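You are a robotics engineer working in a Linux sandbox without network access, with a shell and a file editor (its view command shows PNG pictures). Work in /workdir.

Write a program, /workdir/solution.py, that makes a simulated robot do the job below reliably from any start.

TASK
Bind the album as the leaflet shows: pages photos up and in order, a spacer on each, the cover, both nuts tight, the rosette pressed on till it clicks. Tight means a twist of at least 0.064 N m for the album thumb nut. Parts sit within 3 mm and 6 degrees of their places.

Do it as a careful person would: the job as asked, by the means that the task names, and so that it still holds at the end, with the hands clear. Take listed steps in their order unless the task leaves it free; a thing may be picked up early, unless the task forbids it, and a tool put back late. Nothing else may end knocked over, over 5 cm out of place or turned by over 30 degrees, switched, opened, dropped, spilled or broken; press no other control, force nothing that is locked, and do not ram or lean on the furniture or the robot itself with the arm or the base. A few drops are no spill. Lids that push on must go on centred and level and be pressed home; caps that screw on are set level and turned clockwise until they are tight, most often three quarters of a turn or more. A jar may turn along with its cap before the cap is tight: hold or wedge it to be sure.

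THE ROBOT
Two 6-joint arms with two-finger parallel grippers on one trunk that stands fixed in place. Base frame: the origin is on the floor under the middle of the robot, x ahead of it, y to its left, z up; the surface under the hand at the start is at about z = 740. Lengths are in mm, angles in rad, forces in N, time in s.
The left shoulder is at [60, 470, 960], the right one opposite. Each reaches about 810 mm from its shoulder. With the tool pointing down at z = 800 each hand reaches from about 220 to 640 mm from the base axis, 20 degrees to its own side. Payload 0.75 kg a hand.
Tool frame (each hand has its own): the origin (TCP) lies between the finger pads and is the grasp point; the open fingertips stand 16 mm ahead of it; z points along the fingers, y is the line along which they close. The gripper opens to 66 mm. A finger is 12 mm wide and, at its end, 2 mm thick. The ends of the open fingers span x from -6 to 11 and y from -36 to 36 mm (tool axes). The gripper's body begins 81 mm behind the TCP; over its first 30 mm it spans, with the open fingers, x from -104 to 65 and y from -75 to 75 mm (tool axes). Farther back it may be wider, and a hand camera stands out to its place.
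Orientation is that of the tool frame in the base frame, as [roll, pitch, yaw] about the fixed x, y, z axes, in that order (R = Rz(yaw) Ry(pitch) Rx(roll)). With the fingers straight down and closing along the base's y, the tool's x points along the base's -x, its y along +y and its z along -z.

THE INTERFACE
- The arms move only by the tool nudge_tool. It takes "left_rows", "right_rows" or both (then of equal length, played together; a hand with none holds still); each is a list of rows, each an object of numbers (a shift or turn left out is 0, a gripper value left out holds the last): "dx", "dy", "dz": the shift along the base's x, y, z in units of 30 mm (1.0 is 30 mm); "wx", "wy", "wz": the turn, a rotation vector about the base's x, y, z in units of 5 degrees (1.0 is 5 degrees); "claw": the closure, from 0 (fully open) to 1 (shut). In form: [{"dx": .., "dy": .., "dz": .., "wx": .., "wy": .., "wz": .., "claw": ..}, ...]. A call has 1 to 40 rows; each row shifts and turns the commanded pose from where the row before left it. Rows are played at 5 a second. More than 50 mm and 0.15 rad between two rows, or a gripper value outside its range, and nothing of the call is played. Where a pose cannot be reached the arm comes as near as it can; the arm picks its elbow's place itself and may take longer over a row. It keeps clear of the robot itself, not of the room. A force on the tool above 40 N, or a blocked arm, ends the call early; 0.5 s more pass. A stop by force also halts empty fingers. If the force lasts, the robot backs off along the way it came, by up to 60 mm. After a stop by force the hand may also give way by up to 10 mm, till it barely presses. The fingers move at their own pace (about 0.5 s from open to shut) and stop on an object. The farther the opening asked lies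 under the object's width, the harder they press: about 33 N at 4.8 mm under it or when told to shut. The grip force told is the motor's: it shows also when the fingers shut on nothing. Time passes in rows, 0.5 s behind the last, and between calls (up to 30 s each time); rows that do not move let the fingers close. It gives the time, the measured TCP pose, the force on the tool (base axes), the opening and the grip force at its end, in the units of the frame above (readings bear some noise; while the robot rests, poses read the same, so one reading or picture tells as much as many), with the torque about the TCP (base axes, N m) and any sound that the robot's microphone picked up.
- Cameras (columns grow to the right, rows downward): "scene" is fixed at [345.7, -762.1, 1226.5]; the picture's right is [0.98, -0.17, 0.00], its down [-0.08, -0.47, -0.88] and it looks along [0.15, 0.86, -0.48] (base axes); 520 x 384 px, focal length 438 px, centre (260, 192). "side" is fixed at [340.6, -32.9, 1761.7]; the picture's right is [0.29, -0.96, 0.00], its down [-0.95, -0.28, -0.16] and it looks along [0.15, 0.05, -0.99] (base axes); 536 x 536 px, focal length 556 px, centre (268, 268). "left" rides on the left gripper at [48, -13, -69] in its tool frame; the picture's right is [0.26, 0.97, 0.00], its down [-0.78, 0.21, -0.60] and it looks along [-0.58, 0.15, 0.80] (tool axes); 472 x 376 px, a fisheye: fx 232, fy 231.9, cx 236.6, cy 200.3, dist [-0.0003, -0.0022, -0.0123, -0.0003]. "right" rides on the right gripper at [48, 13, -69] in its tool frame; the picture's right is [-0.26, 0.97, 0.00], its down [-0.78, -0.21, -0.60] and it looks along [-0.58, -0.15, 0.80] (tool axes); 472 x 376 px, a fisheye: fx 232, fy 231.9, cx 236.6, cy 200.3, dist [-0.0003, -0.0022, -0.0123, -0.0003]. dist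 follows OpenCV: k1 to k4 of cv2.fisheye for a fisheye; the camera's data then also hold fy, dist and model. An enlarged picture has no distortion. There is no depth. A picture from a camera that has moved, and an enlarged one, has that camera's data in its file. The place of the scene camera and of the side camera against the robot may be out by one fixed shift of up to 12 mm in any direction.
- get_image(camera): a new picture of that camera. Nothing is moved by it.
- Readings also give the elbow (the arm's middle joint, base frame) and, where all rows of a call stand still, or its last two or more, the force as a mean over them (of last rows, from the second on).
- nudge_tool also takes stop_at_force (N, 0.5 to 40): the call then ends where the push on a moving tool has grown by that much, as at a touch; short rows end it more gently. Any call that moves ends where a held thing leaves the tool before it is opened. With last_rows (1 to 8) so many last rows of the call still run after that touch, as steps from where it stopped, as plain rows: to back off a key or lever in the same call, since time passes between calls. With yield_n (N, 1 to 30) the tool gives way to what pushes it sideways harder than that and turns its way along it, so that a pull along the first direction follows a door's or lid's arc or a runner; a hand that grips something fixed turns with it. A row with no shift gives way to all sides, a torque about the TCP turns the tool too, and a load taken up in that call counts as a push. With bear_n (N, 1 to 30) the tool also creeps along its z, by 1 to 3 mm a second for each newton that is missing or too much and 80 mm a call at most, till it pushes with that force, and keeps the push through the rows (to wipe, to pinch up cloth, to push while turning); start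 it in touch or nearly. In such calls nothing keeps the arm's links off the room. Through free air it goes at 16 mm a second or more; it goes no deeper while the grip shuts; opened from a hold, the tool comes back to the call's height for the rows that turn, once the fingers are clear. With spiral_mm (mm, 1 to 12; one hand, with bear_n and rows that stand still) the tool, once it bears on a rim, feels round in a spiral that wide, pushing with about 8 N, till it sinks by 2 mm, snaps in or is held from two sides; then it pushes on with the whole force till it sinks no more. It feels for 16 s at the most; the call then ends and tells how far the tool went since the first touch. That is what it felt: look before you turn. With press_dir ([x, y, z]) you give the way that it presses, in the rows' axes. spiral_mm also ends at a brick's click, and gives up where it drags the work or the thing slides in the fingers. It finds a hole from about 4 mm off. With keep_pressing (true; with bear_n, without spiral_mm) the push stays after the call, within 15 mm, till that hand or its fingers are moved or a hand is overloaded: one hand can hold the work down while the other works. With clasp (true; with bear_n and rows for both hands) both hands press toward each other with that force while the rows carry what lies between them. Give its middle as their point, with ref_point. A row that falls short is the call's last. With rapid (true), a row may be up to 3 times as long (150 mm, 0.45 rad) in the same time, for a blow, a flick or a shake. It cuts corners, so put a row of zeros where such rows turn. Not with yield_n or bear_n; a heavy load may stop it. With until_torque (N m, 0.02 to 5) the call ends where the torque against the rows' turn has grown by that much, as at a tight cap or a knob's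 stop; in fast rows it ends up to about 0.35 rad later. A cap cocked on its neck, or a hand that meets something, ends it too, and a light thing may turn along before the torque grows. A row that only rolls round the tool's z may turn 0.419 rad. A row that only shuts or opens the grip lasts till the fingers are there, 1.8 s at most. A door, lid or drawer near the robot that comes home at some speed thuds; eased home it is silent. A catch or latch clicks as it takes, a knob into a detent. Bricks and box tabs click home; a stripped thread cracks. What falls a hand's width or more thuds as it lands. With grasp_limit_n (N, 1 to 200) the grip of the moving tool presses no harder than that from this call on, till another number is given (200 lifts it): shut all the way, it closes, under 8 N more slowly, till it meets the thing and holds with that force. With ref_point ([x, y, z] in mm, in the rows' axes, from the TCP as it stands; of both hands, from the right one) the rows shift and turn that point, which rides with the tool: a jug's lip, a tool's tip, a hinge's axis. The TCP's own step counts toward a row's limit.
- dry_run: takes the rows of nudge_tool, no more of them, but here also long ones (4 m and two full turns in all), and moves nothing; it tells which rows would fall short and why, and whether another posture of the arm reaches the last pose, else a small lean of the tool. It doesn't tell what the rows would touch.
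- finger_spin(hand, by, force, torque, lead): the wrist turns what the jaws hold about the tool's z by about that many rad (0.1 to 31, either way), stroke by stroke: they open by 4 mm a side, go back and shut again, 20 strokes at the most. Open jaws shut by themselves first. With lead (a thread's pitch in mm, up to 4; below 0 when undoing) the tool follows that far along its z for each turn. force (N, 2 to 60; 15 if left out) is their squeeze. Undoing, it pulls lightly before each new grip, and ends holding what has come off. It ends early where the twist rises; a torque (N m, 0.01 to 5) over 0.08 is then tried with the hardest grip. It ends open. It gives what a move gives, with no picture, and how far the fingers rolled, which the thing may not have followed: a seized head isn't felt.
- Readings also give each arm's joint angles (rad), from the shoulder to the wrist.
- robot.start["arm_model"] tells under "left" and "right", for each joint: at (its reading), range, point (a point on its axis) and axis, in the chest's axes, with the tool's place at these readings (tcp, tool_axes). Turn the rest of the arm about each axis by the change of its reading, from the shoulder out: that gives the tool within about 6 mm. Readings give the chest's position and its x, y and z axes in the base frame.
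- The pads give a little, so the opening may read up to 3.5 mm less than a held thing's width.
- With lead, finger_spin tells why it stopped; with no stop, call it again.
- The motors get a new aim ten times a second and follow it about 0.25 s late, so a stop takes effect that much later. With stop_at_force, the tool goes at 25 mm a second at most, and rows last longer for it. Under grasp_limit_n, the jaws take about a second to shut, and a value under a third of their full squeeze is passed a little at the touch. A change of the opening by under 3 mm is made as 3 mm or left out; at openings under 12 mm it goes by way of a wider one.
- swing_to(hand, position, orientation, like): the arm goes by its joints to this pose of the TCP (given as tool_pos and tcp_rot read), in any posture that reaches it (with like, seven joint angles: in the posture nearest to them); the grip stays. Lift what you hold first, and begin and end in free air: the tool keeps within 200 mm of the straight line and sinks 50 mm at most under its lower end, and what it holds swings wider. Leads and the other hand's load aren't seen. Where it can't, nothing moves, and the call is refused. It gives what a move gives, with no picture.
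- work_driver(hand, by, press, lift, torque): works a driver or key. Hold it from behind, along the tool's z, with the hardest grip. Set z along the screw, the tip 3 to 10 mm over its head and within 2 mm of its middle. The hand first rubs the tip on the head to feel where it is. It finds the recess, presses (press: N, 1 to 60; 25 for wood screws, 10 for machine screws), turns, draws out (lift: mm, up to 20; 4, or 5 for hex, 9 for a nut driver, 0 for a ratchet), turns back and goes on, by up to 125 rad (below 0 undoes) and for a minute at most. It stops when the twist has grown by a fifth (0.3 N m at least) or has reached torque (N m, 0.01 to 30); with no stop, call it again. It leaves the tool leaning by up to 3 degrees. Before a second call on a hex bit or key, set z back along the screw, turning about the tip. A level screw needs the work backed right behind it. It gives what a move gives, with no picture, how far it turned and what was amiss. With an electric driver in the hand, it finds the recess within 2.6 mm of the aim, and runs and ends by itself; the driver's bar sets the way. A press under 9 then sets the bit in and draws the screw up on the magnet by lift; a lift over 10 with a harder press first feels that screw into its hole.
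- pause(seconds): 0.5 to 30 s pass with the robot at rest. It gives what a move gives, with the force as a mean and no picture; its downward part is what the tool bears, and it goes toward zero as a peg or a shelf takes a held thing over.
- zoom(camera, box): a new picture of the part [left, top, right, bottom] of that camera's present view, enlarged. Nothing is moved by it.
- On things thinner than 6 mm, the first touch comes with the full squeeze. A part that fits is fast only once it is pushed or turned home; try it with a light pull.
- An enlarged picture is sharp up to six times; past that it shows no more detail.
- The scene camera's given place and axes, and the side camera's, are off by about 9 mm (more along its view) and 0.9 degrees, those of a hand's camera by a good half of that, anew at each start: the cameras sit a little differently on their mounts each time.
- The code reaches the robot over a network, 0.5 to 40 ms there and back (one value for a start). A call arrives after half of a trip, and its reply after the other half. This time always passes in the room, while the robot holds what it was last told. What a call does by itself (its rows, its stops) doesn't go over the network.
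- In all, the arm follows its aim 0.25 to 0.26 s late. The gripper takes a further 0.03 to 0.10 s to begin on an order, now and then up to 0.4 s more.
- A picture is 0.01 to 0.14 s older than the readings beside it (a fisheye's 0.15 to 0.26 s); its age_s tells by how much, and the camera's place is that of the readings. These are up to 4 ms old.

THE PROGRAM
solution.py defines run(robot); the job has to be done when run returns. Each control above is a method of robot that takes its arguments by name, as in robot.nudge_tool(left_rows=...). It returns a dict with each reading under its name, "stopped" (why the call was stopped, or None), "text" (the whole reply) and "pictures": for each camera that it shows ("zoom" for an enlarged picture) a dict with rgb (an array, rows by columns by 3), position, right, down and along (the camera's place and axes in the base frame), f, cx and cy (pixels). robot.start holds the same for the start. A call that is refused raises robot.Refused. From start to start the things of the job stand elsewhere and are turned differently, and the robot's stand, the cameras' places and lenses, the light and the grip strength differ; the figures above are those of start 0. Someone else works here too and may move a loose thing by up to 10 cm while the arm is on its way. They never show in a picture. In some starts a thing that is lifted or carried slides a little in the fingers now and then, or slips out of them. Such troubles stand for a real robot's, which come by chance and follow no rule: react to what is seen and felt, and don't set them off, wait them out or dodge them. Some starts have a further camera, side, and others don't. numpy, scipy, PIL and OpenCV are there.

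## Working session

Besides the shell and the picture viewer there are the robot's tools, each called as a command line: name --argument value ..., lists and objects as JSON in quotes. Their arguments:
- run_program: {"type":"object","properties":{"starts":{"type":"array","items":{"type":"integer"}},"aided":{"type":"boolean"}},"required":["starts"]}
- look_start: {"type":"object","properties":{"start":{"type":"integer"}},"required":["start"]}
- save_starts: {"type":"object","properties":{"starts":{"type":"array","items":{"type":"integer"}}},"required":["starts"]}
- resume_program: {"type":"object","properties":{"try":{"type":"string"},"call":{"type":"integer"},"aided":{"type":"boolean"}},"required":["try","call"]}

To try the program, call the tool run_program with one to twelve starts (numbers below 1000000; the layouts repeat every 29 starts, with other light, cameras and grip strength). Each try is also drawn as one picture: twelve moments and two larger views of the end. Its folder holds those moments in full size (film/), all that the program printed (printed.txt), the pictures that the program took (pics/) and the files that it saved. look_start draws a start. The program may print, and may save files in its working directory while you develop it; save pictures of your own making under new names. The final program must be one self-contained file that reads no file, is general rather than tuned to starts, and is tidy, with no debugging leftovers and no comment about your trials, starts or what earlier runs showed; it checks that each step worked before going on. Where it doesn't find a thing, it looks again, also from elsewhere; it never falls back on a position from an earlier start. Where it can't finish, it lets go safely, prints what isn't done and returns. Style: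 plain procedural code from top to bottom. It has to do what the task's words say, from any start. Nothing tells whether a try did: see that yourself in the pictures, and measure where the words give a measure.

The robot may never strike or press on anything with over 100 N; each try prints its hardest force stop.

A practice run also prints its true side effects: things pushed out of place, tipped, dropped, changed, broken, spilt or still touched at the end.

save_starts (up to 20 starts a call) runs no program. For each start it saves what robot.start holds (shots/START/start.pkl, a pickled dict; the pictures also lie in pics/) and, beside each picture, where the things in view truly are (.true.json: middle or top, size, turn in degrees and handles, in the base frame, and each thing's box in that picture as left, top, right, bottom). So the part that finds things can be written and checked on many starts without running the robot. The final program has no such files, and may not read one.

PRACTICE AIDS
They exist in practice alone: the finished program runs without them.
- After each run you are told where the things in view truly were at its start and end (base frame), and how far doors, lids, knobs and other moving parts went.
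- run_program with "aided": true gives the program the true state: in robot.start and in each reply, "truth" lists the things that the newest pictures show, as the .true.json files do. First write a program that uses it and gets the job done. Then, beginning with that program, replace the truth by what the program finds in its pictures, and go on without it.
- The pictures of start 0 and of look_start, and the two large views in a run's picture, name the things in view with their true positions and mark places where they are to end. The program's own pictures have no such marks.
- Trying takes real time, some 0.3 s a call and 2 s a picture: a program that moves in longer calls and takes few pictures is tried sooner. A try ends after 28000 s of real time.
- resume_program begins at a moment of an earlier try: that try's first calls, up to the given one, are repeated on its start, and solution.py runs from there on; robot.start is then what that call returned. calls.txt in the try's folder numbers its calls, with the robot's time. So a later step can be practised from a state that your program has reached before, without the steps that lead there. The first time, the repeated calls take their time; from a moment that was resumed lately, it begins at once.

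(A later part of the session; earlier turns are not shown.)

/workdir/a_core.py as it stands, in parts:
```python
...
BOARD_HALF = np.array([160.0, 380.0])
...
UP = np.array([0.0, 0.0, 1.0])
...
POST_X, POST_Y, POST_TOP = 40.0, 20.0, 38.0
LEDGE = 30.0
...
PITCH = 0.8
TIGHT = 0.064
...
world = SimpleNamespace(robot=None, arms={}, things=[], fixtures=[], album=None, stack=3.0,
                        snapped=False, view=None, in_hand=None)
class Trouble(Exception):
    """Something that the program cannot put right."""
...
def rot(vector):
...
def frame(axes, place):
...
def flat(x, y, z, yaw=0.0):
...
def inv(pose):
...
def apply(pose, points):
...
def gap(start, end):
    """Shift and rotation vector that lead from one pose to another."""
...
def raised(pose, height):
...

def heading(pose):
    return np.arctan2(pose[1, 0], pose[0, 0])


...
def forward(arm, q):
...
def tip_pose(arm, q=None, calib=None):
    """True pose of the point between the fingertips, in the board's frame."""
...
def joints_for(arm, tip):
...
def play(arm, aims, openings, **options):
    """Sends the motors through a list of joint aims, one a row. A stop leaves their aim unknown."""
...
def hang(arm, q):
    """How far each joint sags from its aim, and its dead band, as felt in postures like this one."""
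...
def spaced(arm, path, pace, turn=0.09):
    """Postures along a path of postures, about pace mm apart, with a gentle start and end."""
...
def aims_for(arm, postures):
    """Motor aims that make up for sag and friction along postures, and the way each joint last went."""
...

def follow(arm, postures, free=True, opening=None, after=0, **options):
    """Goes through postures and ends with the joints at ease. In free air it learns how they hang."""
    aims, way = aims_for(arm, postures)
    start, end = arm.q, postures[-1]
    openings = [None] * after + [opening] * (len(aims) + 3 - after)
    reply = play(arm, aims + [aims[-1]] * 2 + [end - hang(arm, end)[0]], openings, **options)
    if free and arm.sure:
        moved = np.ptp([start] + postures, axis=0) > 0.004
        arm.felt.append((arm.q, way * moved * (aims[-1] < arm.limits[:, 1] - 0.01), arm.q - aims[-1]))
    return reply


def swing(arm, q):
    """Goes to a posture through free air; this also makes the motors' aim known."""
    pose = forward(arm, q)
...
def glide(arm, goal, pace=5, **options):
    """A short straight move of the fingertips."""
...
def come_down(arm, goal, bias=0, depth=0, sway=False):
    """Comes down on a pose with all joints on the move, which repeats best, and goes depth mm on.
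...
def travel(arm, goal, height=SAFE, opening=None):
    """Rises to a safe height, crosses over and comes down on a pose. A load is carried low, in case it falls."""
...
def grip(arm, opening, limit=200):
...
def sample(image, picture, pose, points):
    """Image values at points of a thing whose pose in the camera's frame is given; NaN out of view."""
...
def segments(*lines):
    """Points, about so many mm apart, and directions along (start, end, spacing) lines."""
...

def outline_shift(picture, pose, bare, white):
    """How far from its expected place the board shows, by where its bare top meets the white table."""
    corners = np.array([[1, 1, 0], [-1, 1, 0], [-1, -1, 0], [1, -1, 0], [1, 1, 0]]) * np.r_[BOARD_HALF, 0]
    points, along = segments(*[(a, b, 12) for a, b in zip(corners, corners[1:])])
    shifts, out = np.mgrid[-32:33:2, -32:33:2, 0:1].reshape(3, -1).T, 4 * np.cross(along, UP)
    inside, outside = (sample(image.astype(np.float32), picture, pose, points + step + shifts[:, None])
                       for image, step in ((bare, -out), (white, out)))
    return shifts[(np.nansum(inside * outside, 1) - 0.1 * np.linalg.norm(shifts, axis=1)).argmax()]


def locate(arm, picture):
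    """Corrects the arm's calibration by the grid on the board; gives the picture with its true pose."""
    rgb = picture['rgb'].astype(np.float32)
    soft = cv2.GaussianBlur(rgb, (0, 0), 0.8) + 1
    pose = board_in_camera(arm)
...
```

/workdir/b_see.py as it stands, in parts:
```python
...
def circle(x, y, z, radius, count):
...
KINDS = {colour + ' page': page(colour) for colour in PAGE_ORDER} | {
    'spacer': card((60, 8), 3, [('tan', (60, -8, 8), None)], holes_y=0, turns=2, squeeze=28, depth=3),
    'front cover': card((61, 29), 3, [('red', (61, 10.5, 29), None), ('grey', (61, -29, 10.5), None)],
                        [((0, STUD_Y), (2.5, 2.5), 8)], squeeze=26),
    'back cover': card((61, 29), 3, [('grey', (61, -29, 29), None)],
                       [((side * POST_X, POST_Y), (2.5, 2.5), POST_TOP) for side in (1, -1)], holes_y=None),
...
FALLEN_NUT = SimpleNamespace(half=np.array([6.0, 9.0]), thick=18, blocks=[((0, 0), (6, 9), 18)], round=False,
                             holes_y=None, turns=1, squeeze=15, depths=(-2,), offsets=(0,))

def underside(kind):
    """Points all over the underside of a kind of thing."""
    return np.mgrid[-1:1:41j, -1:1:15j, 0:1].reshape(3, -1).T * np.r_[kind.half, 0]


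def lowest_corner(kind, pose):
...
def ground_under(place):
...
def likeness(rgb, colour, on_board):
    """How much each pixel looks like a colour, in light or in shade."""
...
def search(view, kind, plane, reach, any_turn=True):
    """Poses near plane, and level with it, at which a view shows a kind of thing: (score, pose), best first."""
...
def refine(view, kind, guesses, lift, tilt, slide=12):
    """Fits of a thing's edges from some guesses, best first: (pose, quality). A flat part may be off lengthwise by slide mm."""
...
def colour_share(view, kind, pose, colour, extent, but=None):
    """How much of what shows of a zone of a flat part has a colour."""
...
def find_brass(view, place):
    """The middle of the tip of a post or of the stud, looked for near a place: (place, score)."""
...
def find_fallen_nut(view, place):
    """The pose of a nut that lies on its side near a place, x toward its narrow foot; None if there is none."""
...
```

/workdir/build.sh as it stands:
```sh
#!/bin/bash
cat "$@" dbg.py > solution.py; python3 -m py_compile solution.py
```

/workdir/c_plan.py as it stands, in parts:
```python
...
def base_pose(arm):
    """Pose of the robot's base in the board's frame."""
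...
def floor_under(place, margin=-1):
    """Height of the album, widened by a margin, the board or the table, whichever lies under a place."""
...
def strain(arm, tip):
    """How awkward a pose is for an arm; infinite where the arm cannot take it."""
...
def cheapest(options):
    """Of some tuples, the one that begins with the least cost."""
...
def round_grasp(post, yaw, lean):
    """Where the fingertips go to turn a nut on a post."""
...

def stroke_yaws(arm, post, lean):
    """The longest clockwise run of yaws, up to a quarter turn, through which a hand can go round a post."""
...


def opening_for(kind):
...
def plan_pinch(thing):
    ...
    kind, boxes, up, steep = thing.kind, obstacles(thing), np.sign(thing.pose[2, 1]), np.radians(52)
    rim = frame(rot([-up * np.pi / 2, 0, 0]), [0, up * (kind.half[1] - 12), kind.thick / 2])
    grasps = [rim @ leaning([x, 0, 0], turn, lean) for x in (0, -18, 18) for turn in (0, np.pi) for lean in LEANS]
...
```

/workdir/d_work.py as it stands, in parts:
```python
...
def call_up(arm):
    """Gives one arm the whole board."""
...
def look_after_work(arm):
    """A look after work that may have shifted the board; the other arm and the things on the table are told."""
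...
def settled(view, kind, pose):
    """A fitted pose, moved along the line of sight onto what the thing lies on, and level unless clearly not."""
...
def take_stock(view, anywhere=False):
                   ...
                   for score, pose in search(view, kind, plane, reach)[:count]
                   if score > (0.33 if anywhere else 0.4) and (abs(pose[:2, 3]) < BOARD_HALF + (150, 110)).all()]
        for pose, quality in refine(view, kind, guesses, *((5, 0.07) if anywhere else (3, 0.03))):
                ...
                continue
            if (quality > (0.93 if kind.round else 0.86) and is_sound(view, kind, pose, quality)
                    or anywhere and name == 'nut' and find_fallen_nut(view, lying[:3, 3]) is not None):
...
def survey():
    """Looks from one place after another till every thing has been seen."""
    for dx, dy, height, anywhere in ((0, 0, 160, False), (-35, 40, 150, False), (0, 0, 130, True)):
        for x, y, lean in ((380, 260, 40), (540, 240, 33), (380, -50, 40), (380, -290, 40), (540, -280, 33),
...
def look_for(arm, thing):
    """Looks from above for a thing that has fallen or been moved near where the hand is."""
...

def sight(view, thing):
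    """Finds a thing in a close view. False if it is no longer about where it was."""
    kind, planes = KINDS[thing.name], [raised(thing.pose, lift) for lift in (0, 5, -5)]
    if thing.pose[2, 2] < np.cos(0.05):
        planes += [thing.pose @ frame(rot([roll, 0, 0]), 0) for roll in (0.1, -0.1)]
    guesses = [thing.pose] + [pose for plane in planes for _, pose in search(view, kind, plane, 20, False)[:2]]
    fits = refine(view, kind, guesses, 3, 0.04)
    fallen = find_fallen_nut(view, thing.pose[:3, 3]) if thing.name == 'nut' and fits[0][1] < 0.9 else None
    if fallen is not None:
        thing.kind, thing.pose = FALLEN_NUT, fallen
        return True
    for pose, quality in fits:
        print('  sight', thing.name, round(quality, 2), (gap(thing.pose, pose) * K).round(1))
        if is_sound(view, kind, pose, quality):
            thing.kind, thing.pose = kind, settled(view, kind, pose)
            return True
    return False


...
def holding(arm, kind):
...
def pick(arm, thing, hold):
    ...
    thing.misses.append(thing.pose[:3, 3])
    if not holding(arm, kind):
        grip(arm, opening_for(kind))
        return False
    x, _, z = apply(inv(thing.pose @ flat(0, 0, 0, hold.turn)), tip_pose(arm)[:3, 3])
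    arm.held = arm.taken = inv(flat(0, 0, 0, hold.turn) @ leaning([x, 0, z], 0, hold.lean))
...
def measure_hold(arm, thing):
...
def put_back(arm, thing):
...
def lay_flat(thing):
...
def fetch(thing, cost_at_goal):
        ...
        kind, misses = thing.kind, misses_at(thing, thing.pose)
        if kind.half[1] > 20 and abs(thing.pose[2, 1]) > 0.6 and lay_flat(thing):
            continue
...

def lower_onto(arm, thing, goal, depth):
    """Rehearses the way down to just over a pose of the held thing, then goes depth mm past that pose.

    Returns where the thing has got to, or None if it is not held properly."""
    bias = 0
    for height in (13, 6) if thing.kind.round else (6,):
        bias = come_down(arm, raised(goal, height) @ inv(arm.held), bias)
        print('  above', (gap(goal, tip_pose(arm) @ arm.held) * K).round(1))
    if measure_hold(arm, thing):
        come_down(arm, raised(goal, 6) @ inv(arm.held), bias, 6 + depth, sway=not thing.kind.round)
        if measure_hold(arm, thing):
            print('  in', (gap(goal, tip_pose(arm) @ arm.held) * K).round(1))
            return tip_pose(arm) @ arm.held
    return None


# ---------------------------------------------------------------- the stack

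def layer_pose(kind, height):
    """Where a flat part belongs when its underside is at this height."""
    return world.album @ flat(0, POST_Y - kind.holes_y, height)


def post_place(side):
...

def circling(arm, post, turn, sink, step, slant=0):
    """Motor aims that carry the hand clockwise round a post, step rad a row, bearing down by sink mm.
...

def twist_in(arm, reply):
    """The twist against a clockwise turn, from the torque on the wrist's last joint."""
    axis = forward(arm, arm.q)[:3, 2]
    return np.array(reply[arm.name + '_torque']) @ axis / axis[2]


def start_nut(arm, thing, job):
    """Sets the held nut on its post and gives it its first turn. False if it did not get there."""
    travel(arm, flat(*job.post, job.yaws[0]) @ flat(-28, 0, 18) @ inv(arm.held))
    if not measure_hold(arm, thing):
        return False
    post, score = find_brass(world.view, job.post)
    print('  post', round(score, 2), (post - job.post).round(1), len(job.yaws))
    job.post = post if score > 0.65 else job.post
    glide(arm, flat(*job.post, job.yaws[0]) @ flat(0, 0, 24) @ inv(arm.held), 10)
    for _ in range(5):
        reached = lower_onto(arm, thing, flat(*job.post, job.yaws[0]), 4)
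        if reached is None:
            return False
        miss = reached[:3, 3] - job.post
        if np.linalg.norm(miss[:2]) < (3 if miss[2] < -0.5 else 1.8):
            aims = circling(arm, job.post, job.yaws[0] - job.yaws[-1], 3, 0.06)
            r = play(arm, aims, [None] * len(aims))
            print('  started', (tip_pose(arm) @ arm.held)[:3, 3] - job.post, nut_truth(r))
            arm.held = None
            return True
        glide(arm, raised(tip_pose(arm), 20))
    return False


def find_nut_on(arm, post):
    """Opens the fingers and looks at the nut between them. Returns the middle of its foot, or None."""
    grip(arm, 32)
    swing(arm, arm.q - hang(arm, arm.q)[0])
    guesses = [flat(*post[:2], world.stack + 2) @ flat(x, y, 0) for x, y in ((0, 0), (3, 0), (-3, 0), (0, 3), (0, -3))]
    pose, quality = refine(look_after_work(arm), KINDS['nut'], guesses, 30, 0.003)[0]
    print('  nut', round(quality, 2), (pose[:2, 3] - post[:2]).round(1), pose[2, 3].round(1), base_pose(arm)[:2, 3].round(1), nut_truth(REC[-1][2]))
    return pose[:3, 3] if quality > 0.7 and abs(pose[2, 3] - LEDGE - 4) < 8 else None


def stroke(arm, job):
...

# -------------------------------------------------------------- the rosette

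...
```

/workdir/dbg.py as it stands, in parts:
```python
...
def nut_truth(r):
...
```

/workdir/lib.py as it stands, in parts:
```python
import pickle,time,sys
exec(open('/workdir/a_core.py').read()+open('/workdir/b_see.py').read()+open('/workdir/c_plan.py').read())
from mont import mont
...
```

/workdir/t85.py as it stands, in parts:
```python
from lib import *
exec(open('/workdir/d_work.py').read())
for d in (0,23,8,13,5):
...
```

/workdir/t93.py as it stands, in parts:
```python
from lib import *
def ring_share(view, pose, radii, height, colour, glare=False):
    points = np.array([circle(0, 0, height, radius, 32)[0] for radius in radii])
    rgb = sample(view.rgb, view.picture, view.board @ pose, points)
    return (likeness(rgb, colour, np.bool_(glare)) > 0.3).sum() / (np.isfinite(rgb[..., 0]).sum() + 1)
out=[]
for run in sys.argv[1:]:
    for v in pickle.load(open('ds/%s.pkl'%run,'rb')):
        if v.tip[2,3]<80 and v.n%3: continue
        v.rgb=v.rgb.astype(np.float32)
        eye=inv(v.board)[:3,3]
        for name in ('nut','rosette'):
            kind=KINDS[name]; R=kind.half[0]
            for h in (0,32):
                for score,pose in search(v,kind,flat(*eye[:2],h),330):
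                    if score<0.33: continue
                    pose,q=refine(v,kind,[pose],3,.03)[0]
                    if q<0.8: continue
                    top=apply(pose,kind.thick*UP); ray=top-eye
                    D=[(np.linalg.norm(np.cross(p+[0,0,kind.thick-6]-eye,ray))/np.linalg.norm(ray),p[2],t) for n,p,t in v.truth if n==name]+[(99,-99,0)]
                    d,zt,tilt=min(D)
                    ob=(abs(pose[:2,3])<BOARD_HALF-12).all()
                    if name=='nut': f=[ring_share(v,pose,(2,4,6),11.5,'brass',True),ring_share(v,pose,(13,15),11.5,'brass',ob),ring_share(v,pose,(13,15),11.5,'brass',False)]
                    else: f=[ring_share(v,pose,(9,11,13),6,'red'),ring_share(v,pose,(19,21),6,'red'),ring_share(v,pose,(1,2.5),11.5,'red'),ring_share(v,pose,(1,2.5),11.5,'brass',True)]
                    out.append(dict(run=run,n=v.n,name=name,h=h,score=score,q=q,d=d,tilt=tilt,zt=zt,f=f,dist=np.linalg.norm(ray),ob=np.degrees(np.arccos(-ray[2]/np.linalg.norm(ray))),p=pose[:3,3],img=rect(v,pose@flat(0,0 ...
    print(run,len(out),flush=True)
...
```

View /workdir/v/a.png

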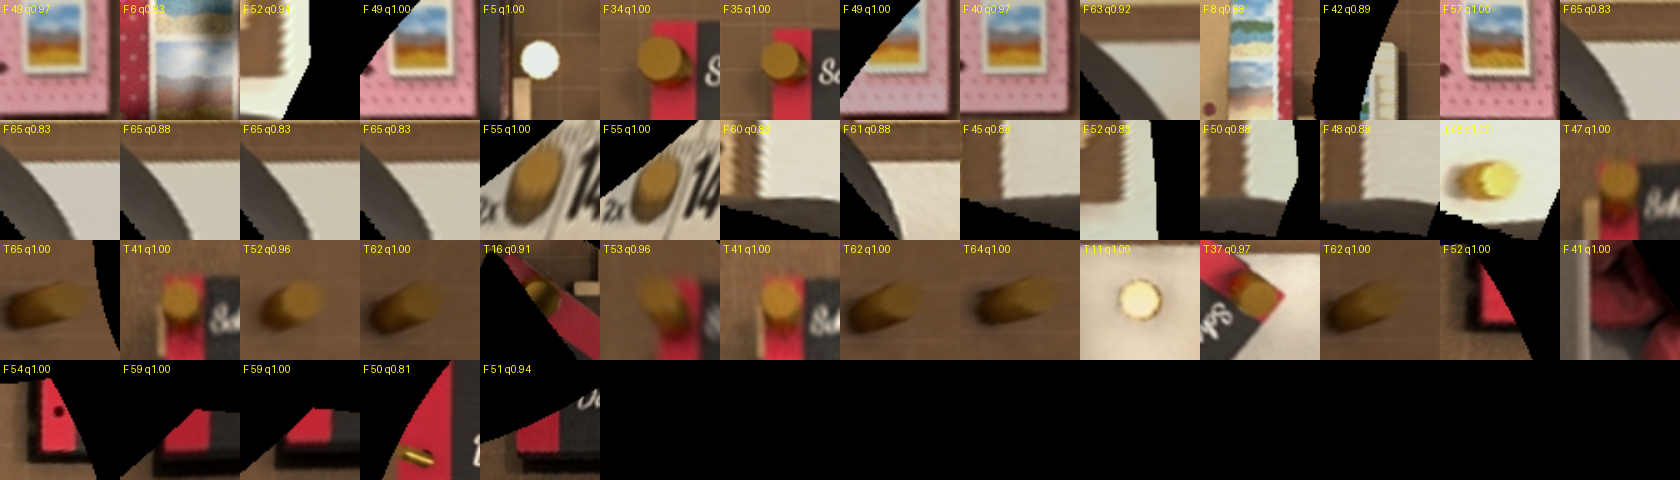

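```bash
cd /workdir && cat > p1.py <<'E'
import re
def sub(f, old, new):
    s=open(f).read()
    assert s.count(old)==1,(f,s.count(old),old[:60])
    open(f,'w').write(s.replace(old,new))
def swap(f,name,new):
    s=open(f).read()
    m=re.search(r'^def %s\(.*?(?=^\n\n(?:def |# ---|@|[A-Z_]+ ?[,=])|\Z)'%name,s,re.S|re.M)
    assert m,name
    open(f,'w').write(s[:m.start()]+new.lstrip('\n')+s[m.end():])
E
cat > p2.py <<'E'
from p1 import *
swap('a_core.py','outline_shift','''
def outline_shift(picture, pose, bare, white):
    """How far from its expected place the board shows, by where its bare top meets the white table."""
    corners = np.array([[1, 1, 0], [-1, 1, 0], [-1, -1, 0], [1, -1, 0], [1, 1, 0]]) * np.r_[BOARD_HALF, 0]
    points, along = segments(*[(a, b, 12) for a, b in zip(corners, corners[1:])])
    steps, out, shift = np.arange(-32, 33, 2), 4 * np.cross(along, UP), np.zeros(3)
    for axis in np.eye(3)[:2]:
        own, shifts = abs(out @ axis) > 1, np.outer(steps, axis)
        inside, outside = (sample(image.astype(np.float32), picture, pose, (points + step)[own] + shifts[:, None])
                           for image, step in ((bare, -out), (white, out)))
        scores = np.nansum(inside * outside, 1) - 0.1 * abs(steps)
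        shift += shifts[scores.argmax()] * (scores.max() > 3)
    return shift
''')
swap('a_core.py','follow','''
def follow(arm, postures, free=True, opening=None, after=0, **options):
    """Goes through postures and ends with the joints at ease. In free air it learns how they hang.

    The fingers go to an opening first, or after so many postures."""
    aims, way = aims_for(arm, postures)
    start, end, still = arm.q, postures[-1], [arm.aim] * (opening is not None and not after)
    rows = still + aims + [aims[-1]] * 2 + [end - hang(arm, end)[0]]
    reply = play(arm, rows, [None] * after + [opening] * (len(rows) - after), **options)
    if free and arm.sure:
        moved = np.ptp([start] + postures, axis=0) > 0.004
        arm.felt.append((arm.q, way * moved * (aims[-1] < arm.limits[:, 1] - 0.01), arm.q - aims[-1]))
    return reply
''')
sub('a_core.py','''def heading(pose):''','''def turned_about(place, yaw, pose):
    return flat(*place, yaw) @ flat(*-place) @ pose


def heading(pose):''')
swap('b_see.py','is_sound','''
def ring_share(view, pose, radii, height, colour, glare=False):
    """How much of some rings round a pose shows a colour, or else glare."""
    points = np.array([circle(0, 0, height, radius, 32)[0] for radius in radii])
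    return np.mean(likeness(sample(view.rgb, view.picture, view.board @ pose, points), colour, glare) > 0.3)


def is_sound(view, kind, pose, quality):
    """Whether a fit can be trusted: edges where they should be, the right colours, above ground, photos up."""
    if quality < 0.8:
        return False
    if kind is KINDS['nut']:
        on_board = (abs(pose[:2, 3]) < BOARD_HALF - 25).all()
        return (ring_share(view, pose, (2, 4, 6), 11.5, 'brass', True)
                - ring_share(view, pose, (13, 15), 11.5, 'brass', on_board)) > 0.78
    if kind is KINDS['rosette']:
        pearl, petals, around = (ring_share(view, pose, radii, height, 'red')
                                 for radii, height in (((1, 2.5), 11.5), ((9, 11, 13), 6), ((19, 21), 6)))
        return pearl < 0.3 and petals > 0.6 and around < 0.45
    corner = lowest_corner(kind, pose)
    return (corner[2] > ground_under(corner) - 8
            and all(colour_share(view, kind, pose, *zone) > 0.72 for zone in kind.zones)
            and all(colour_share(view, kind, pose, colour, photos) < 0.6 for colour, _, photos in kind.zones if photos))
''')
swap('c_plan.py','stroke_yaws','''
def stroke_yaws(arm, post, lean, first=141, span=282):
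    """The easiest clockwise run of yaws, an eighth of a turn at most, for a hand round a post: (cost, yaws).

    It lies within a span from a first yaw on, in degrees."""
    yaws = np.radians(first - np.arange(0, span + 1, 3))
    strains = np.array([strain(arm, round_grasp(post, yaw, lean)) for yaw in yaws])
    strains = np.maximum(strains, 4 * strains - 6.6)
    return cheapest((100 / count - 6 + strains[at:at + count].max() + 0.2 * abs(yaws[at]), yaws[at:at + count])
                    for count in range(6, 17) for at in range(len(yaws) - count + 1))
''')
sub('c_plan.py',"[0, up * (kind.half[1] - 12), kind.thick / 2]","[0, up * max(kind.half[1] - 12, 2), kind.thick / 2]")
f='d_work.py'
sub(f,"if score > (0.33 if anywhere else 0.4) and (abs(pose[:2, 3]) < BOARD_HALF + (150, 110)).all()]",
      "if score > (0.33 if anywhere else 0.4) and (abs(pose[:2, 3] + (50, 0)) < BOARD_HALF + 130).all()]")
sub(f,"((0, 0, 160, False), (-35, 40, 150, False), (0, 0, 130, True))","((0, 0, 160, False), (-30, 90, 150, False), (30, -60, 130, True), (0, 40, 110, True))")
sub(f,'''    guesses = [thing.pose] + [pose for plane in planes for _, pose in search(view, kind, plane, 20, False)[:2]]
    fits = refine(view, kind, guesses, 3, 0.04)
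''','''    guesses = [pose for plane in planes for _, pose in search(view, kind, plane, 20, False)[:2]]
    guesses += [thing.pose @ flat(*step) for step in np.r_[[[0, 0, 0]], circle(0, 0, 0, 5, 6 * kind.round)[0]]]
    fits = refine(view, kind, guesses, 3, 0.04)
''')
sub(f,'''    if not holding(arm, kind):
        grip(arm, opening_for(kind))
        return False
''','''    if not kind.round and abs(arm.opening - kind.thick) < 1.5:
        on_edge = frame(rot([np.pi / 2, 0, 0]), [0, kind.thick / 2, kind.half[1]])
        thing.pose = flat(*thing.pose[:2, 3], floor_under(thing.pose[:3, 3]), heading(thing.pose)) @ on_edge
    if not holding(arm, kind):
        grip(arm, opening_for(kind))
        return False
''')
sub(f,"if kind.half[1] > 20 and abs(thing.pose[2, 1]) > 0.6 and lay_flat(thing):","if abs(thing.pose[2, 1]) > (0.6 if kind.half[1] > 20 else 0.8) and lay_flat(thing):")
swap(f,'lower_onto','''
def lower_onto(arm, thing, goal, depth):
    """Rehearses the way down to just over a pose of the held thing, then goes depth mm past that pose.

    Returns where the thing has got to, or None if it is not held properly. A nut takes hold of its thread
    at a touch, so a round thing that has come close is not lifted again."""
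    bias, close = 0, False
    for height, weight in ((14, 1), (11, 0.5)) if thing.kind.round else ((6, 1),):
        bias += weight * (come_down(arm, raised(goal, height) @ inv(arm.held), bias) - bias)
        print('  above', (gap(goal, tip_pose(arm) @ arm.held) * K).round(1))
        close = thing.kind.round and (tip_pose(arm) @ arm.held)[2, 3] < goal[2, 3] + 2.5
        if close:
            break
    if not measure_hold(arm, thing):
        return None
    if close:
        glide(arm, raised(goal, -depth) @ inv(arm.held), 3, free=False)
    else:
        come_down(arm, raised(goal, 6) @ inv(arm.held), bias, 6 + depth, sway=not thing.kind.round)
    print('  in', (gap(goal, tip_pose(arm) @ arm.held) * K).round(1))
    return tip_pose(arm) @ arm.held if measure_hold(arm, thing) else None
''')
s=open(f).read()
a=s.index('def circling('); b=s.index('# -------------------------------------------------------------- the rosette')
s=s[:a]+'''def twist_in(arm, reply):
    """The twist against a clockwise turn, from the torque on the wrist's last joint."""
    axis = forward(arm, arm.q)[:3, 2]
    return np.array(reply[arm.name + '_torque']) @ axis / axis[2]


def turn_on(arm, job, sink, **options):
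    """Shuts the fingers on the nut and carries them clockwise round its post, bearing down by sink mm.

    A hand that has risen on the way may have lifted the album, and sets it back."""
    start = tip_pose(arm)
    tip, turn = raised(start @ flat(0, apply(inv(start), job.post)[1], 0), -sink), heading(start) - job.yaws[-1]
    path = [joints_for(arm, turned_about(job.post, -max(turn, 0.05) * share / 8, tip)) for share in range(1, 9)]
    aims = [arm.aim] + [aim + job.bias for aim in aims_for(arm, spaced(arm, [arm.q] + path, 30, 0.1))[0]]
    reply = play(arm, aims, [0] * len(aims), **options)
    turn = max(heading(start) - heading(tip_pose(arm)), 0)
    end = turned_about(job.post, -turn, start)
    print('  turn', np.degrees(turn).round(), (gap(end, tip_pose(arm)) * K).round(1), arm.opening, reply[arm.name + '_grasp_force'], round(twist_in(arm, reply), 2), reply['clock'], nut_truth(reply))
    if holding(arm, KINDS['nut']):
        job.turns += turn / (2 * np.pi)
        job.twists.append((job.turns, twist_in(arm, reply)))
    if tip_pose(arm)[2, 3] > end[2, 3] + 2.5:
        glide(arm, raised(end, -1), 3, free=False)
        print('  SET BACK', (gap(end, tip_pose(arm)) * K).round(1), nut_truth(REC[-1][2]))
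    return arm.sure and holding(arm, KINDS['nut'])


def go_back(arm, job):
    """Opens the fingers and takes them back round the nut. What they miss is made up for the next time."""
    if not arm.sure:
        grip(arm, 30)
        swing(arm, arm.q - hang(arm, arm.q)[0])
    back = [yaw for yaw in job.yaws[:0:-1] if yaw > heading(tip_pose(arm))] + [job.yaws[0]]
    path = np.array([joints_for(arm, round_grasp(job.post, yaw, job.lean)) for yaw in back])
    follow(arm, spaced(arm, [arm.q, *path + job.bias], 30, 0.14), opening=30)
    job.bias = np.clip(job.bias + 0.4 * (path[-1] - arm.q), -0.02, 0.02)


def start_nut(arm, thing, job):
    """Sets the held nut on its post and gives it its first turn. False if it did not get there."""
    travel(arm, flat(*job.post, job.yaws[0]) @ flat(-28, 0, 18) @ inv(arm.held))
    if not measure_hold(arm, thing):
        return False
    post, score = find_brass(world.view, job.post)
    job.post = post if score > 0.65 else job.post
    adjust_yaws(arm, job)
    print('  post', round(score, 2), (post - job.post).round(1), np.degrees(job.yaws[[0, -1]]).round(), job.lean)
    glide(arm, flat(*job.post, job.yaws[0]) @ flat(0, 0, 24) @ inv(arm.held), 10)
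    for _ in range(5):
        reached = lower_onto(arm, thing, flat(*job.post, job.yaws[0]), 4)
        if reached is None:
            return False
        miss = reached[:3, 3] - job.post
        if np.linalg.norm(miss[:2]) < (3 if miss[2] < -0.5 else 1.8):
            turn_on(arm, job, 3 + max(miss[2], 0))
            arm.held = None
            return True
        glide(arm, raised(tip_pose(arm), 20))
    return False


def adjust_yaws(arm, job):
    """Fits the strokes to where the post now is for the arm."""
    cost, job.yaws = stroke_yaws(arm, job.post, job.lean, np.degrees(job.yaws[0]) + 9, 63)
    if cost == np.inf:
        raise Trouble('a post has got out of reach')


def find_nut(arm, job):
    """Looks at the nut between the open fingers, for its place and height. False if it is not on its post.

    The board gives way a little to each grip, so the hand works slightly toward where the post first was."""
    guesses = [flat(*job.post[:2] + step, world.stack + 2) for step in ((0, 0), (3, 0), (-3, 0), (0, 3), (0, -3))]
    pose, quality = refine(look_after_work(arm), KINDS['nut'], guesses, 30, 0.003)[0]
    strayed = apply(base_pose(arm), job.origin) - pose[:3, 3]
    print('  nut', round(quality, 2), (pose[:2, 3] - job.post[:2]).round(1), pose[2, 3].round(1), 'strayed', strayed[:2].round(1), np.degrees(job.yaws[[0, -1]]).round(), (job.bias * 1000).round(), nut_truth(REC[-1][2]))
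    if quality < 0.7 or abs(pose[2, 3] - LEDGE - 4) > 8:
        return False
    job.post = np.r_[pose[:2, 3] + np.clip(0.08 * strayed[:2], -1, 1), POST_TOP]
    job.heights.append((job.turns, pose[2, 3]))
    adjust_yaws(arm, job)
    return True


def is_tight(job):
    """Whether a nut has stopped sinking, and two of these hold: it is on the cover, it has met the twist
    asked for, it has had more turns than its thread. The fingers slip round it well above that twist."""
    if job.turns < 4:
        return False
    (at, height), (when, twist) = np.transpose(job.heights), np.transpose(job.twists)
    late = at > job.turns - 1.7
    sinking = -stats.theilslopes(height[late], at[late])[0] if len(set(at[late])) > 4 else PITCH
    rise = twist[when > job.turns - 0.8].mean() - np.median(twist[when < 3.5])
    print('  tight?', round(job.turns, 2), round(sinking, 2), round(np.median(height[-3:]), 1), round(rise, 3))
    return sinking < PITCH / 3 and sum([np.median(height[-3:]) < world.stack + 2, rise > TIGHT, job.turns > 9]) > 1


def run_down(arm, job):
    """Turns a nut that sits on its post, stroke by stroke, till it is tight. False if it is no longer seen there."""
    turned = False
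    for _ in range(260):
        go_back(arm, job)
        start = job.yaws[0]
        if not turned or job.turns > job.heights[-1][0] + (0.7 if job.turns < 4 else 0.2):
            if not find_nut(arm, job):
                return False
            if is_tight(job):
                return True
        if job.turns > 13:
            break
        miss = gap(round_grasp(job.post, start, job.lean), tip_pose(arm))[:3]
        print('   back', miss.round(1), end='')
        turned = arm.sure and np.linalg.norm(miss * (1, 1, 0.7)) < 2.6 and turn_on(arm, job, 2, grasp_limit_n=200)
    raise Trouble('a nut does not get tight')


def screw_on(thing, side):
    """Screws a nut down tight on the far or the near post."""
    arm = job = None
    for _ in range(10):
        survey()
        if job and np.linalg.norm(thing.pose[:2, 3] - job.post[:2]) < (25 if job.turns > 1 else 9):
            job.post = np.r_[thing.pose[:2, 3], POST_TOP]
            call_up(arm)
            travel(arm, raised(round_grasp(job.post, job.yaws[-1], job.lean), 8), opening=40)
        elif job and job.turns > 2:
            raise Trouble('the album is no longer in its place')
        else:
            post = post_place(side)
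            arm = fetch(thing, functools.cache(lambda name, lean: stroke_yaws(world.arms[name], post, lean)[0]))
            job = SimpleNamespace(post=post, origin=apply(inv(base_pose(arm)), post), lean=arm.hold.lean, turns=0,
                                  yaws=stroke_yaws(arm, post, arm.hold.lean)[1], heights=[], twists=[], bias=0)
            if not start_nut(arm, thing, job):
                put_back(arm, thing)
                continue
        if run_down(arm, job):
            thing.bound, thing.pose = True, flat(*job.post[:2], world.stack)
            return
        look_for(arm, thing)
    raise Trouble('a nut could not be screwed on')


'''+s[b:]
s=s.replace("functools.cache(lambda name, lean: stroke_yaws(world.arms[name], post, lean)[0])","lambda arm, hold: stroke_yaws(arm, post, hold.lean)[0]")
open(f,'w').write(s)
E
python3 p2.py && ./build.sh a_core.py b_see.py c_plan.py d_work.py && diff <(grep -c '^def ' a_core_v37.py b_see_v37.py c_plan_v37.py d_work_v37.py) <(grep -c '^def ' a_core.py b_see.py c_plan.py d_work.py); cat t64.py
```

```text
1,4c1,4
< a_core_v37.py:52
< b_see_v37.py:18
< c_plan_v37.py:28
< d_work_v37.py:49
---
> a_core.py:53
> b_see.py:19
> c_plan.py:28
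> d_work.py:50
from lib import *
import io,contextlib
class R:
    def zoom(s,**k): return s.r
    get_image=zoom
N=int(sys.argv[1])
for run in sys.argv[2:]:
    X=pickle.load(open(f'runs/{run}/rec.pkl','rb')); V={v.n:v for v in X['views']}
    world.robot=R(); world.arms={n:make_arm(X['start'],n) for n in ('right','left')}; note(X['start'])
    out=[];cnt=0;nl=0;old_nl=0
    for n,(k,kw,r) in enumerate(X['rec'],1):
        if 'left_tool_pos' in r: note(r)
        world.robot.r=r
        if kw.get('camera') not in world.arms: continue
        arm=world.arms[kw['camera']]; arm.dbg=None
        with contextlib.redirect_stdout(io.StringIO()):
            if k=='zoom': calibrate_mount(arm); continue
            if arm.seen_at is None:
                ok=find_board(arm); out.append('B%d'%ok); continue
            before=tip_pose(arm); v=look(arm)
        d=np.linalg.norm(gap(before,v.tip)[:3]); e=np.linalg.norm(gap(V[n].tip,v.tip)[:3]) if n in V else -1
        nl+=not v.locked; old_nl+= n in V and not V[n].locked
        if not v.locked or d>6 or e>2: out.append('%d%s%d:%s d%.0f e%.0f %s'%(n,arm.name[0],v.tip[2,3],'' if v.locked else 'NO',d,e,'' if arm.dbg is None else np.ravel(arm.dbg).tolist()))
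        cnt+=1
        if cnt>=N: break
    print(run,cnt,'nolock',nl,'old',old_nl,' | '.join(out[:14]))
```

```bash
cd /workdir && cat > p3.py <<'E'
from p1 import *
f='d_work.py'
swap(f,'sight','''
def sight(view, thing):
    """Finds a thing in a close view. False if it is no longer about where it was."""
    kind, planes = KINDS[thing.name], [raised(thing.pose, lift) for lift in (0, 5, -5)]
    if thing.pose[2, 2] < np.cos(0.05):
        planes += [thing.pose @ frame(rot([roll, 0, 0]), 0) for roll in (0.1, -0.1)]
    guesses = [thing.pose] + [pose for plane in planes for _, pose in search(view, kind, plane, 20, False)[:2]]
    guesses += [thing.pose @ flat(*step) for step in circle(0, 0, 0, 5, 6)[0] if kind.round]
    fits = refine(view, kind, guesses, 3, 0.04)
    pose, quality = next((fit for fit in fits if is_sound(view, kind, *fit)), (None, 0))
    print('  sight', thing.name, round(quality, 2), round(fits[0][1], 2), (gap(thing.pose, fits[0][0] if pose is None else pose) * K).round(1))
    fallen = find_fallen_nut(view, thing.pose[:3, 3]) if thing.name == 'nut' and quality < 0.9 else None
    if fallen is not None:
        thing.kind, thing.pose = FALLEN_NUT, fallen
    elif pose is not None:
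        thing.kind, thing.pose = kind, settled(view, kind, pose)
    return fallen is not None or pose is not None
''')
sub(f,'''    if not kind.round and abs(arm.opening - kind.thick) < 1.5:
        on_edge = frame(rot([np.pi / 2, 0, 0]), [0, kind.thick / 2, kind.half[1]])
        thing.pose = flat(*thing.pose[:2, 3], floor_under(thing.pose[:3, 3]), heading(thing.pose)) @ on_edge
''','''    if thing.name == 'spacer' and 1 < arm.opening < 5:
        thing.pose = flat(*thing.pose[:2, 3], floor_under(thing.pose[:3, 3]), heading(thing.pose)) @ ON_EDGE
''')
sub('b_see.py','''

def underside(kind):''','''ON_EDGE = frame(rot([1.45, 0, 0]), [0, 1.5, 8])


def underside(kind):''')
sub(f,"    job.bias = np.clip(job.bias + 0.4 * (path[-1] - arm.q), -0.02, 0.02)","    job.bias = np.clip(job.bias + 0.4 * (path[-1] - arm.q) * arm.sure, -0.02, 0.02)")
swap(f,'run_down','''
def run_down(arm, job):
    """Turns a nut that sits on its post, stroke by stroke, till it is tight. False if it is no longer seen there."""
    turned, failures = False, 0
    while job.turns < 13 and len(job.twists) < 240 and failures < 30:
        go_back(arm, job)
        if not turned or job.turns > job.heights[-1][0] + (0.7 if job.turns < 4 else 0.2):
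            if not find_nut(arm, job):
                return False
            if is_tight(job):
                return True
        miss = gap(round_grasp(job.post, heading(tip_pose(arm)), job.lean), tip_pose(arm))[:3]
        print('   back', miss.round(1), end='')
        turned = arm.sure and np.linalg.norm(miss * (1, 1, 0.7)) < 2.6 and turn_on(arm, job, 2, grasp_limit_n=200)
        failures += not turned
    raise Trouble('a nut does not get tight')
''')
E
python3 p3.py && ./build.sh a_core.py b_see.py c_plan.py d_work.py && for l in 0 3 5 8; do python3 t70.py $l 2>&1 | grep -v "^   back\|^  nut\|tight?" | cut -c1-200 | head -30; done
cat > t96.py <<'E'
from lib import *
X,V=load('037_start9')
rec=X['rec']
ims=[];lab=[]
for n,v in V.items():
    if n>286:
        T=[t for t in rec[n-1][2].get('truth',[]) if 'spacer' in t['name'] and abs(t['centre'][1]-10)<60 and t['centre'][0]<470]
        eye=inv(v.board)[:3,3]
        I=rect(v,flat(-130,-38,4),75,50,.5)
        if (I.sum(2)==0).mean()>.6: continue
        print(n,eye.round(),[(t['centre'],t['yaw'],t['tilt']) for t in T])
        ims.append(I);lab.append(str(n))
mont(ims,9,'v/a.png',lab)
E
python3 t96.py
```

```text
  plan nut 6.3 right [31, 0, 0, -2.5] 0.0 (array([-125.,  -74.,    0.]), np.float64(0.0)) hind 0.0
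  pick nut [ 0.   0.  -0.  -5.8  5.1 -3.6] [ 0.   0.  -0.  -5.8  5.1 -3.6] 17.0
  release [ 0.   0.   1.   1.6 -0.9  1. ]
  plan nut 0.3 left [31, 0, 0, -2.5] -8.0 None hind 0.0
  pick nut [ 0.  -0.  -0.   2.4  1.3  1.3] [ 0.  -0.  -0.   2.4  1.3  1.3] 17.0
  post 0.9 [0. 0. 0.] [ 12. -33.] 31
  above [-0.1 -0.1 14.   0.   0.   0. ]
  above [-0.1 -0.1 11.   0.   0.   0. ]
  in [-0.   0.  -4.   0.7  0.6  0.5]
Traceback (most recent call last):
  File "/workdir/t70.py", line 28, in <module>
    CUR=t; screw_on(t,side); print('ROWS',S)
           ~~~~~~~~^^^^^^^^
  File "<string>", line 619, in screw_on
  File "<string>", line 543, in start_nut
  File "<string>", line 506, in turn_on
KeyError: 'left_grasp_force'
  plan nut 6.3 right [39, 0, 0, -2.5] -15.0 None hind 0.0
  pick nut [ 0.   0.  -0.  -3.6  8.  -4.6] [ 0.   0.  -0.  -3.6  8.  -4.6] 17.0
  post 0.9 [0. 0. 0.] [39. 12.] 39
  above [ 0.  -0.2 13.9 -0.   0.  -0. ]
  above [ 0.  -0.2 10.9 -0.   0.  -0. ]
  in [ 0.   0.  -4.   0.7 -0.6  0.1]
Traceback (most recent call last):
  File "/workdir/t70.py", line 28, in <module>
    CUR=t; screw_on(t,side); print('ROWS',S)
           ~~~~~~~~^^^^^^^^
  File "<string>", line 619, in screw_on
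  File "<string>", line 543, in start_nut
  File "<string>", line 506, in turn_on
KeyError: 'right_grasp_force'
  plan nut 14.4 right [31, 0, 0, -2.5] 0.0 (array([-125.,  -72.,    0.]), np.float64(0.0)) hind 0.0
  pick nut [ 0.   0.  -0.  -2.5  2.2 -1.5] [ 0.   0.  -0.  -2.5  2.2 -1.5] 17.0
  release [ 0.   0.   1.   1.9 -1.4  1.1]
  plan nut 8.4 left [42, 0, 0, -2.5] -45.0 None hind 0.0
  pick nut [ 0.  -0.  -0.  10.3  7.3  2. ] [ 0.  -0.  -0.  10.3  7.3  2. ] 17.0
  post 0.9 [0. 0. 0.] [ -9. -36.] 42
  above [-0.1  0.1 13.9  0.   0.   0. ]
  above [-0.1  0.1 10.9  0.   0.   0. ]
  in [ 0.  -0.  -4.  -1.2 -1.1 -0.9]
Traceback (most recent call last):
  File "/workdir/t70.py", line 28, in <module>
    CUR=t; screw_on(t,side); print('ROWS',S)
           ~~~~~~~~^^^^^^^^
  File "<string>", line 619, in screw_on
  File "<string>", line 543, in start_nut
  File "<string>", line 506, in turn_on
KeyError: 'left_grasp_force'
  plan nut 0.3 left [31, 0, 0, -2.5] 0.0 None hind 0.0
  pick nut [ 0.  -0.  -0.   4.2  1.7  2.5] [ 0.  -0.  -0.   4.2  1.7  2.5] 17.0
  post 0.9 [0. 0. 0.] [ 15. -30.] 31
  above [ 0.   0.1 14.   0.   0.   0. ]
  above [ 0.   0.1 11.   0.   0.   0. ]
  in [-0.   0.  -4.   0.5  0.5  0.4]
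Traceback (most recent call last):
  File "/workdir/t70.py", line 28, in <module>
    CUR=t; screw_on(t,side); print('ROWS',S)
           ~~~~~~~~^^^^^^^^
  File "<string>", line 619, in screw_on
  File "<string>", line 543, in start_nut
  File "<string>", line 506, in turn_on
KeyError: 'left_grasp_force'
293 [-118.  -25.  181.] [([439.0, 7.0, 752.0], -111.0, 32)]
296 [-90.  18. 155.] [([439.0, 7.0, 752.0], -111.0, 32)]
299 [-142.  -19.  118.] [([439.0, 7.0, 752.0], -111.0, 32)]
307 [-141.  -19.  128.] [([440.0, 8.0, 754.0], 13.0, 90)]
311 [-144.  -18.  181.] [([440.0, 8.0, 754.0], 13.0, 90)]
314 [-143.  -19.  232.] [([440.0, 8.0, 754.0], 13.0, 90)]
317 [-192.  232.  249.] [([440.0, 8.0, 754.0], 13.0, 90)]
325 [-206. -118.  255.] [([440.0, 8.0, 754.0], 13.0, 90)]
328 [-207. -358.  257.] [([440.0, 8.0, 754.0], 13.0, 90)]
334 [-280. -189.  260.] [([440.0, 8.0, 754.0], 13.0, 90)]
337 [-252. -408.  260.] [([440.0, 8.0, 754.0], 13.0, 90)]
342 [-246.   91.  253.] [([440.0, 8.0, 754.0], 13.0, 90)]
347 [ -72. -130.  255.] [([440.0, 8.0, 754.0], 13.0, 90)]
352 [-228.  271.  240.] [([440.0, 8.0, 754.0], 13.0, 90)]
360 [-241.  -79.  247.] [([440.0, 8.0, 754.0], 13.0, 90)]
363 [-241. -318.  247.] [([440.0, 8.0, 754.0], 13.0, 90)]
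369 [-315. -148.  249.] [([440.0, 8.0, 754.0], 13.0, 90)]
372 [-287. -368.  250.] [([440.0, 8.0, 754.0], 13.0, 90)]
377 [-282.  131.  242.] [([440.0, 8.0, 754.0], 13.0, 90)]
382 [-107.  -89.  249.] [([440.0, 8.0, 754.0], 13.0, 90)]
387 [-191.  232.  219.] [([440.0, 8.0, 754.0], 13.0, 90)]
395 [-205. -119.  228.] [([440.0, 8.0, 754.0], 13.0, 90)]
398 [-207. -358.  228.] [([440.0, 8.0, 754.0], 13.0, 90)]
404 [-280. -190.  231.] [([440.0, 8.0, 754.0], 13.0, 90)]
407 [-251. -408.  232.] [([440.0, 8.0, 754.0], 13.0, 90)]
412 [-246.   91.  223.] [([440.0, 8.0, 754.0], 13.0, 90)]
417 [ -71. -129.  229.] [([440.0, 8.0, 754.0], 13.0, 90)]
```

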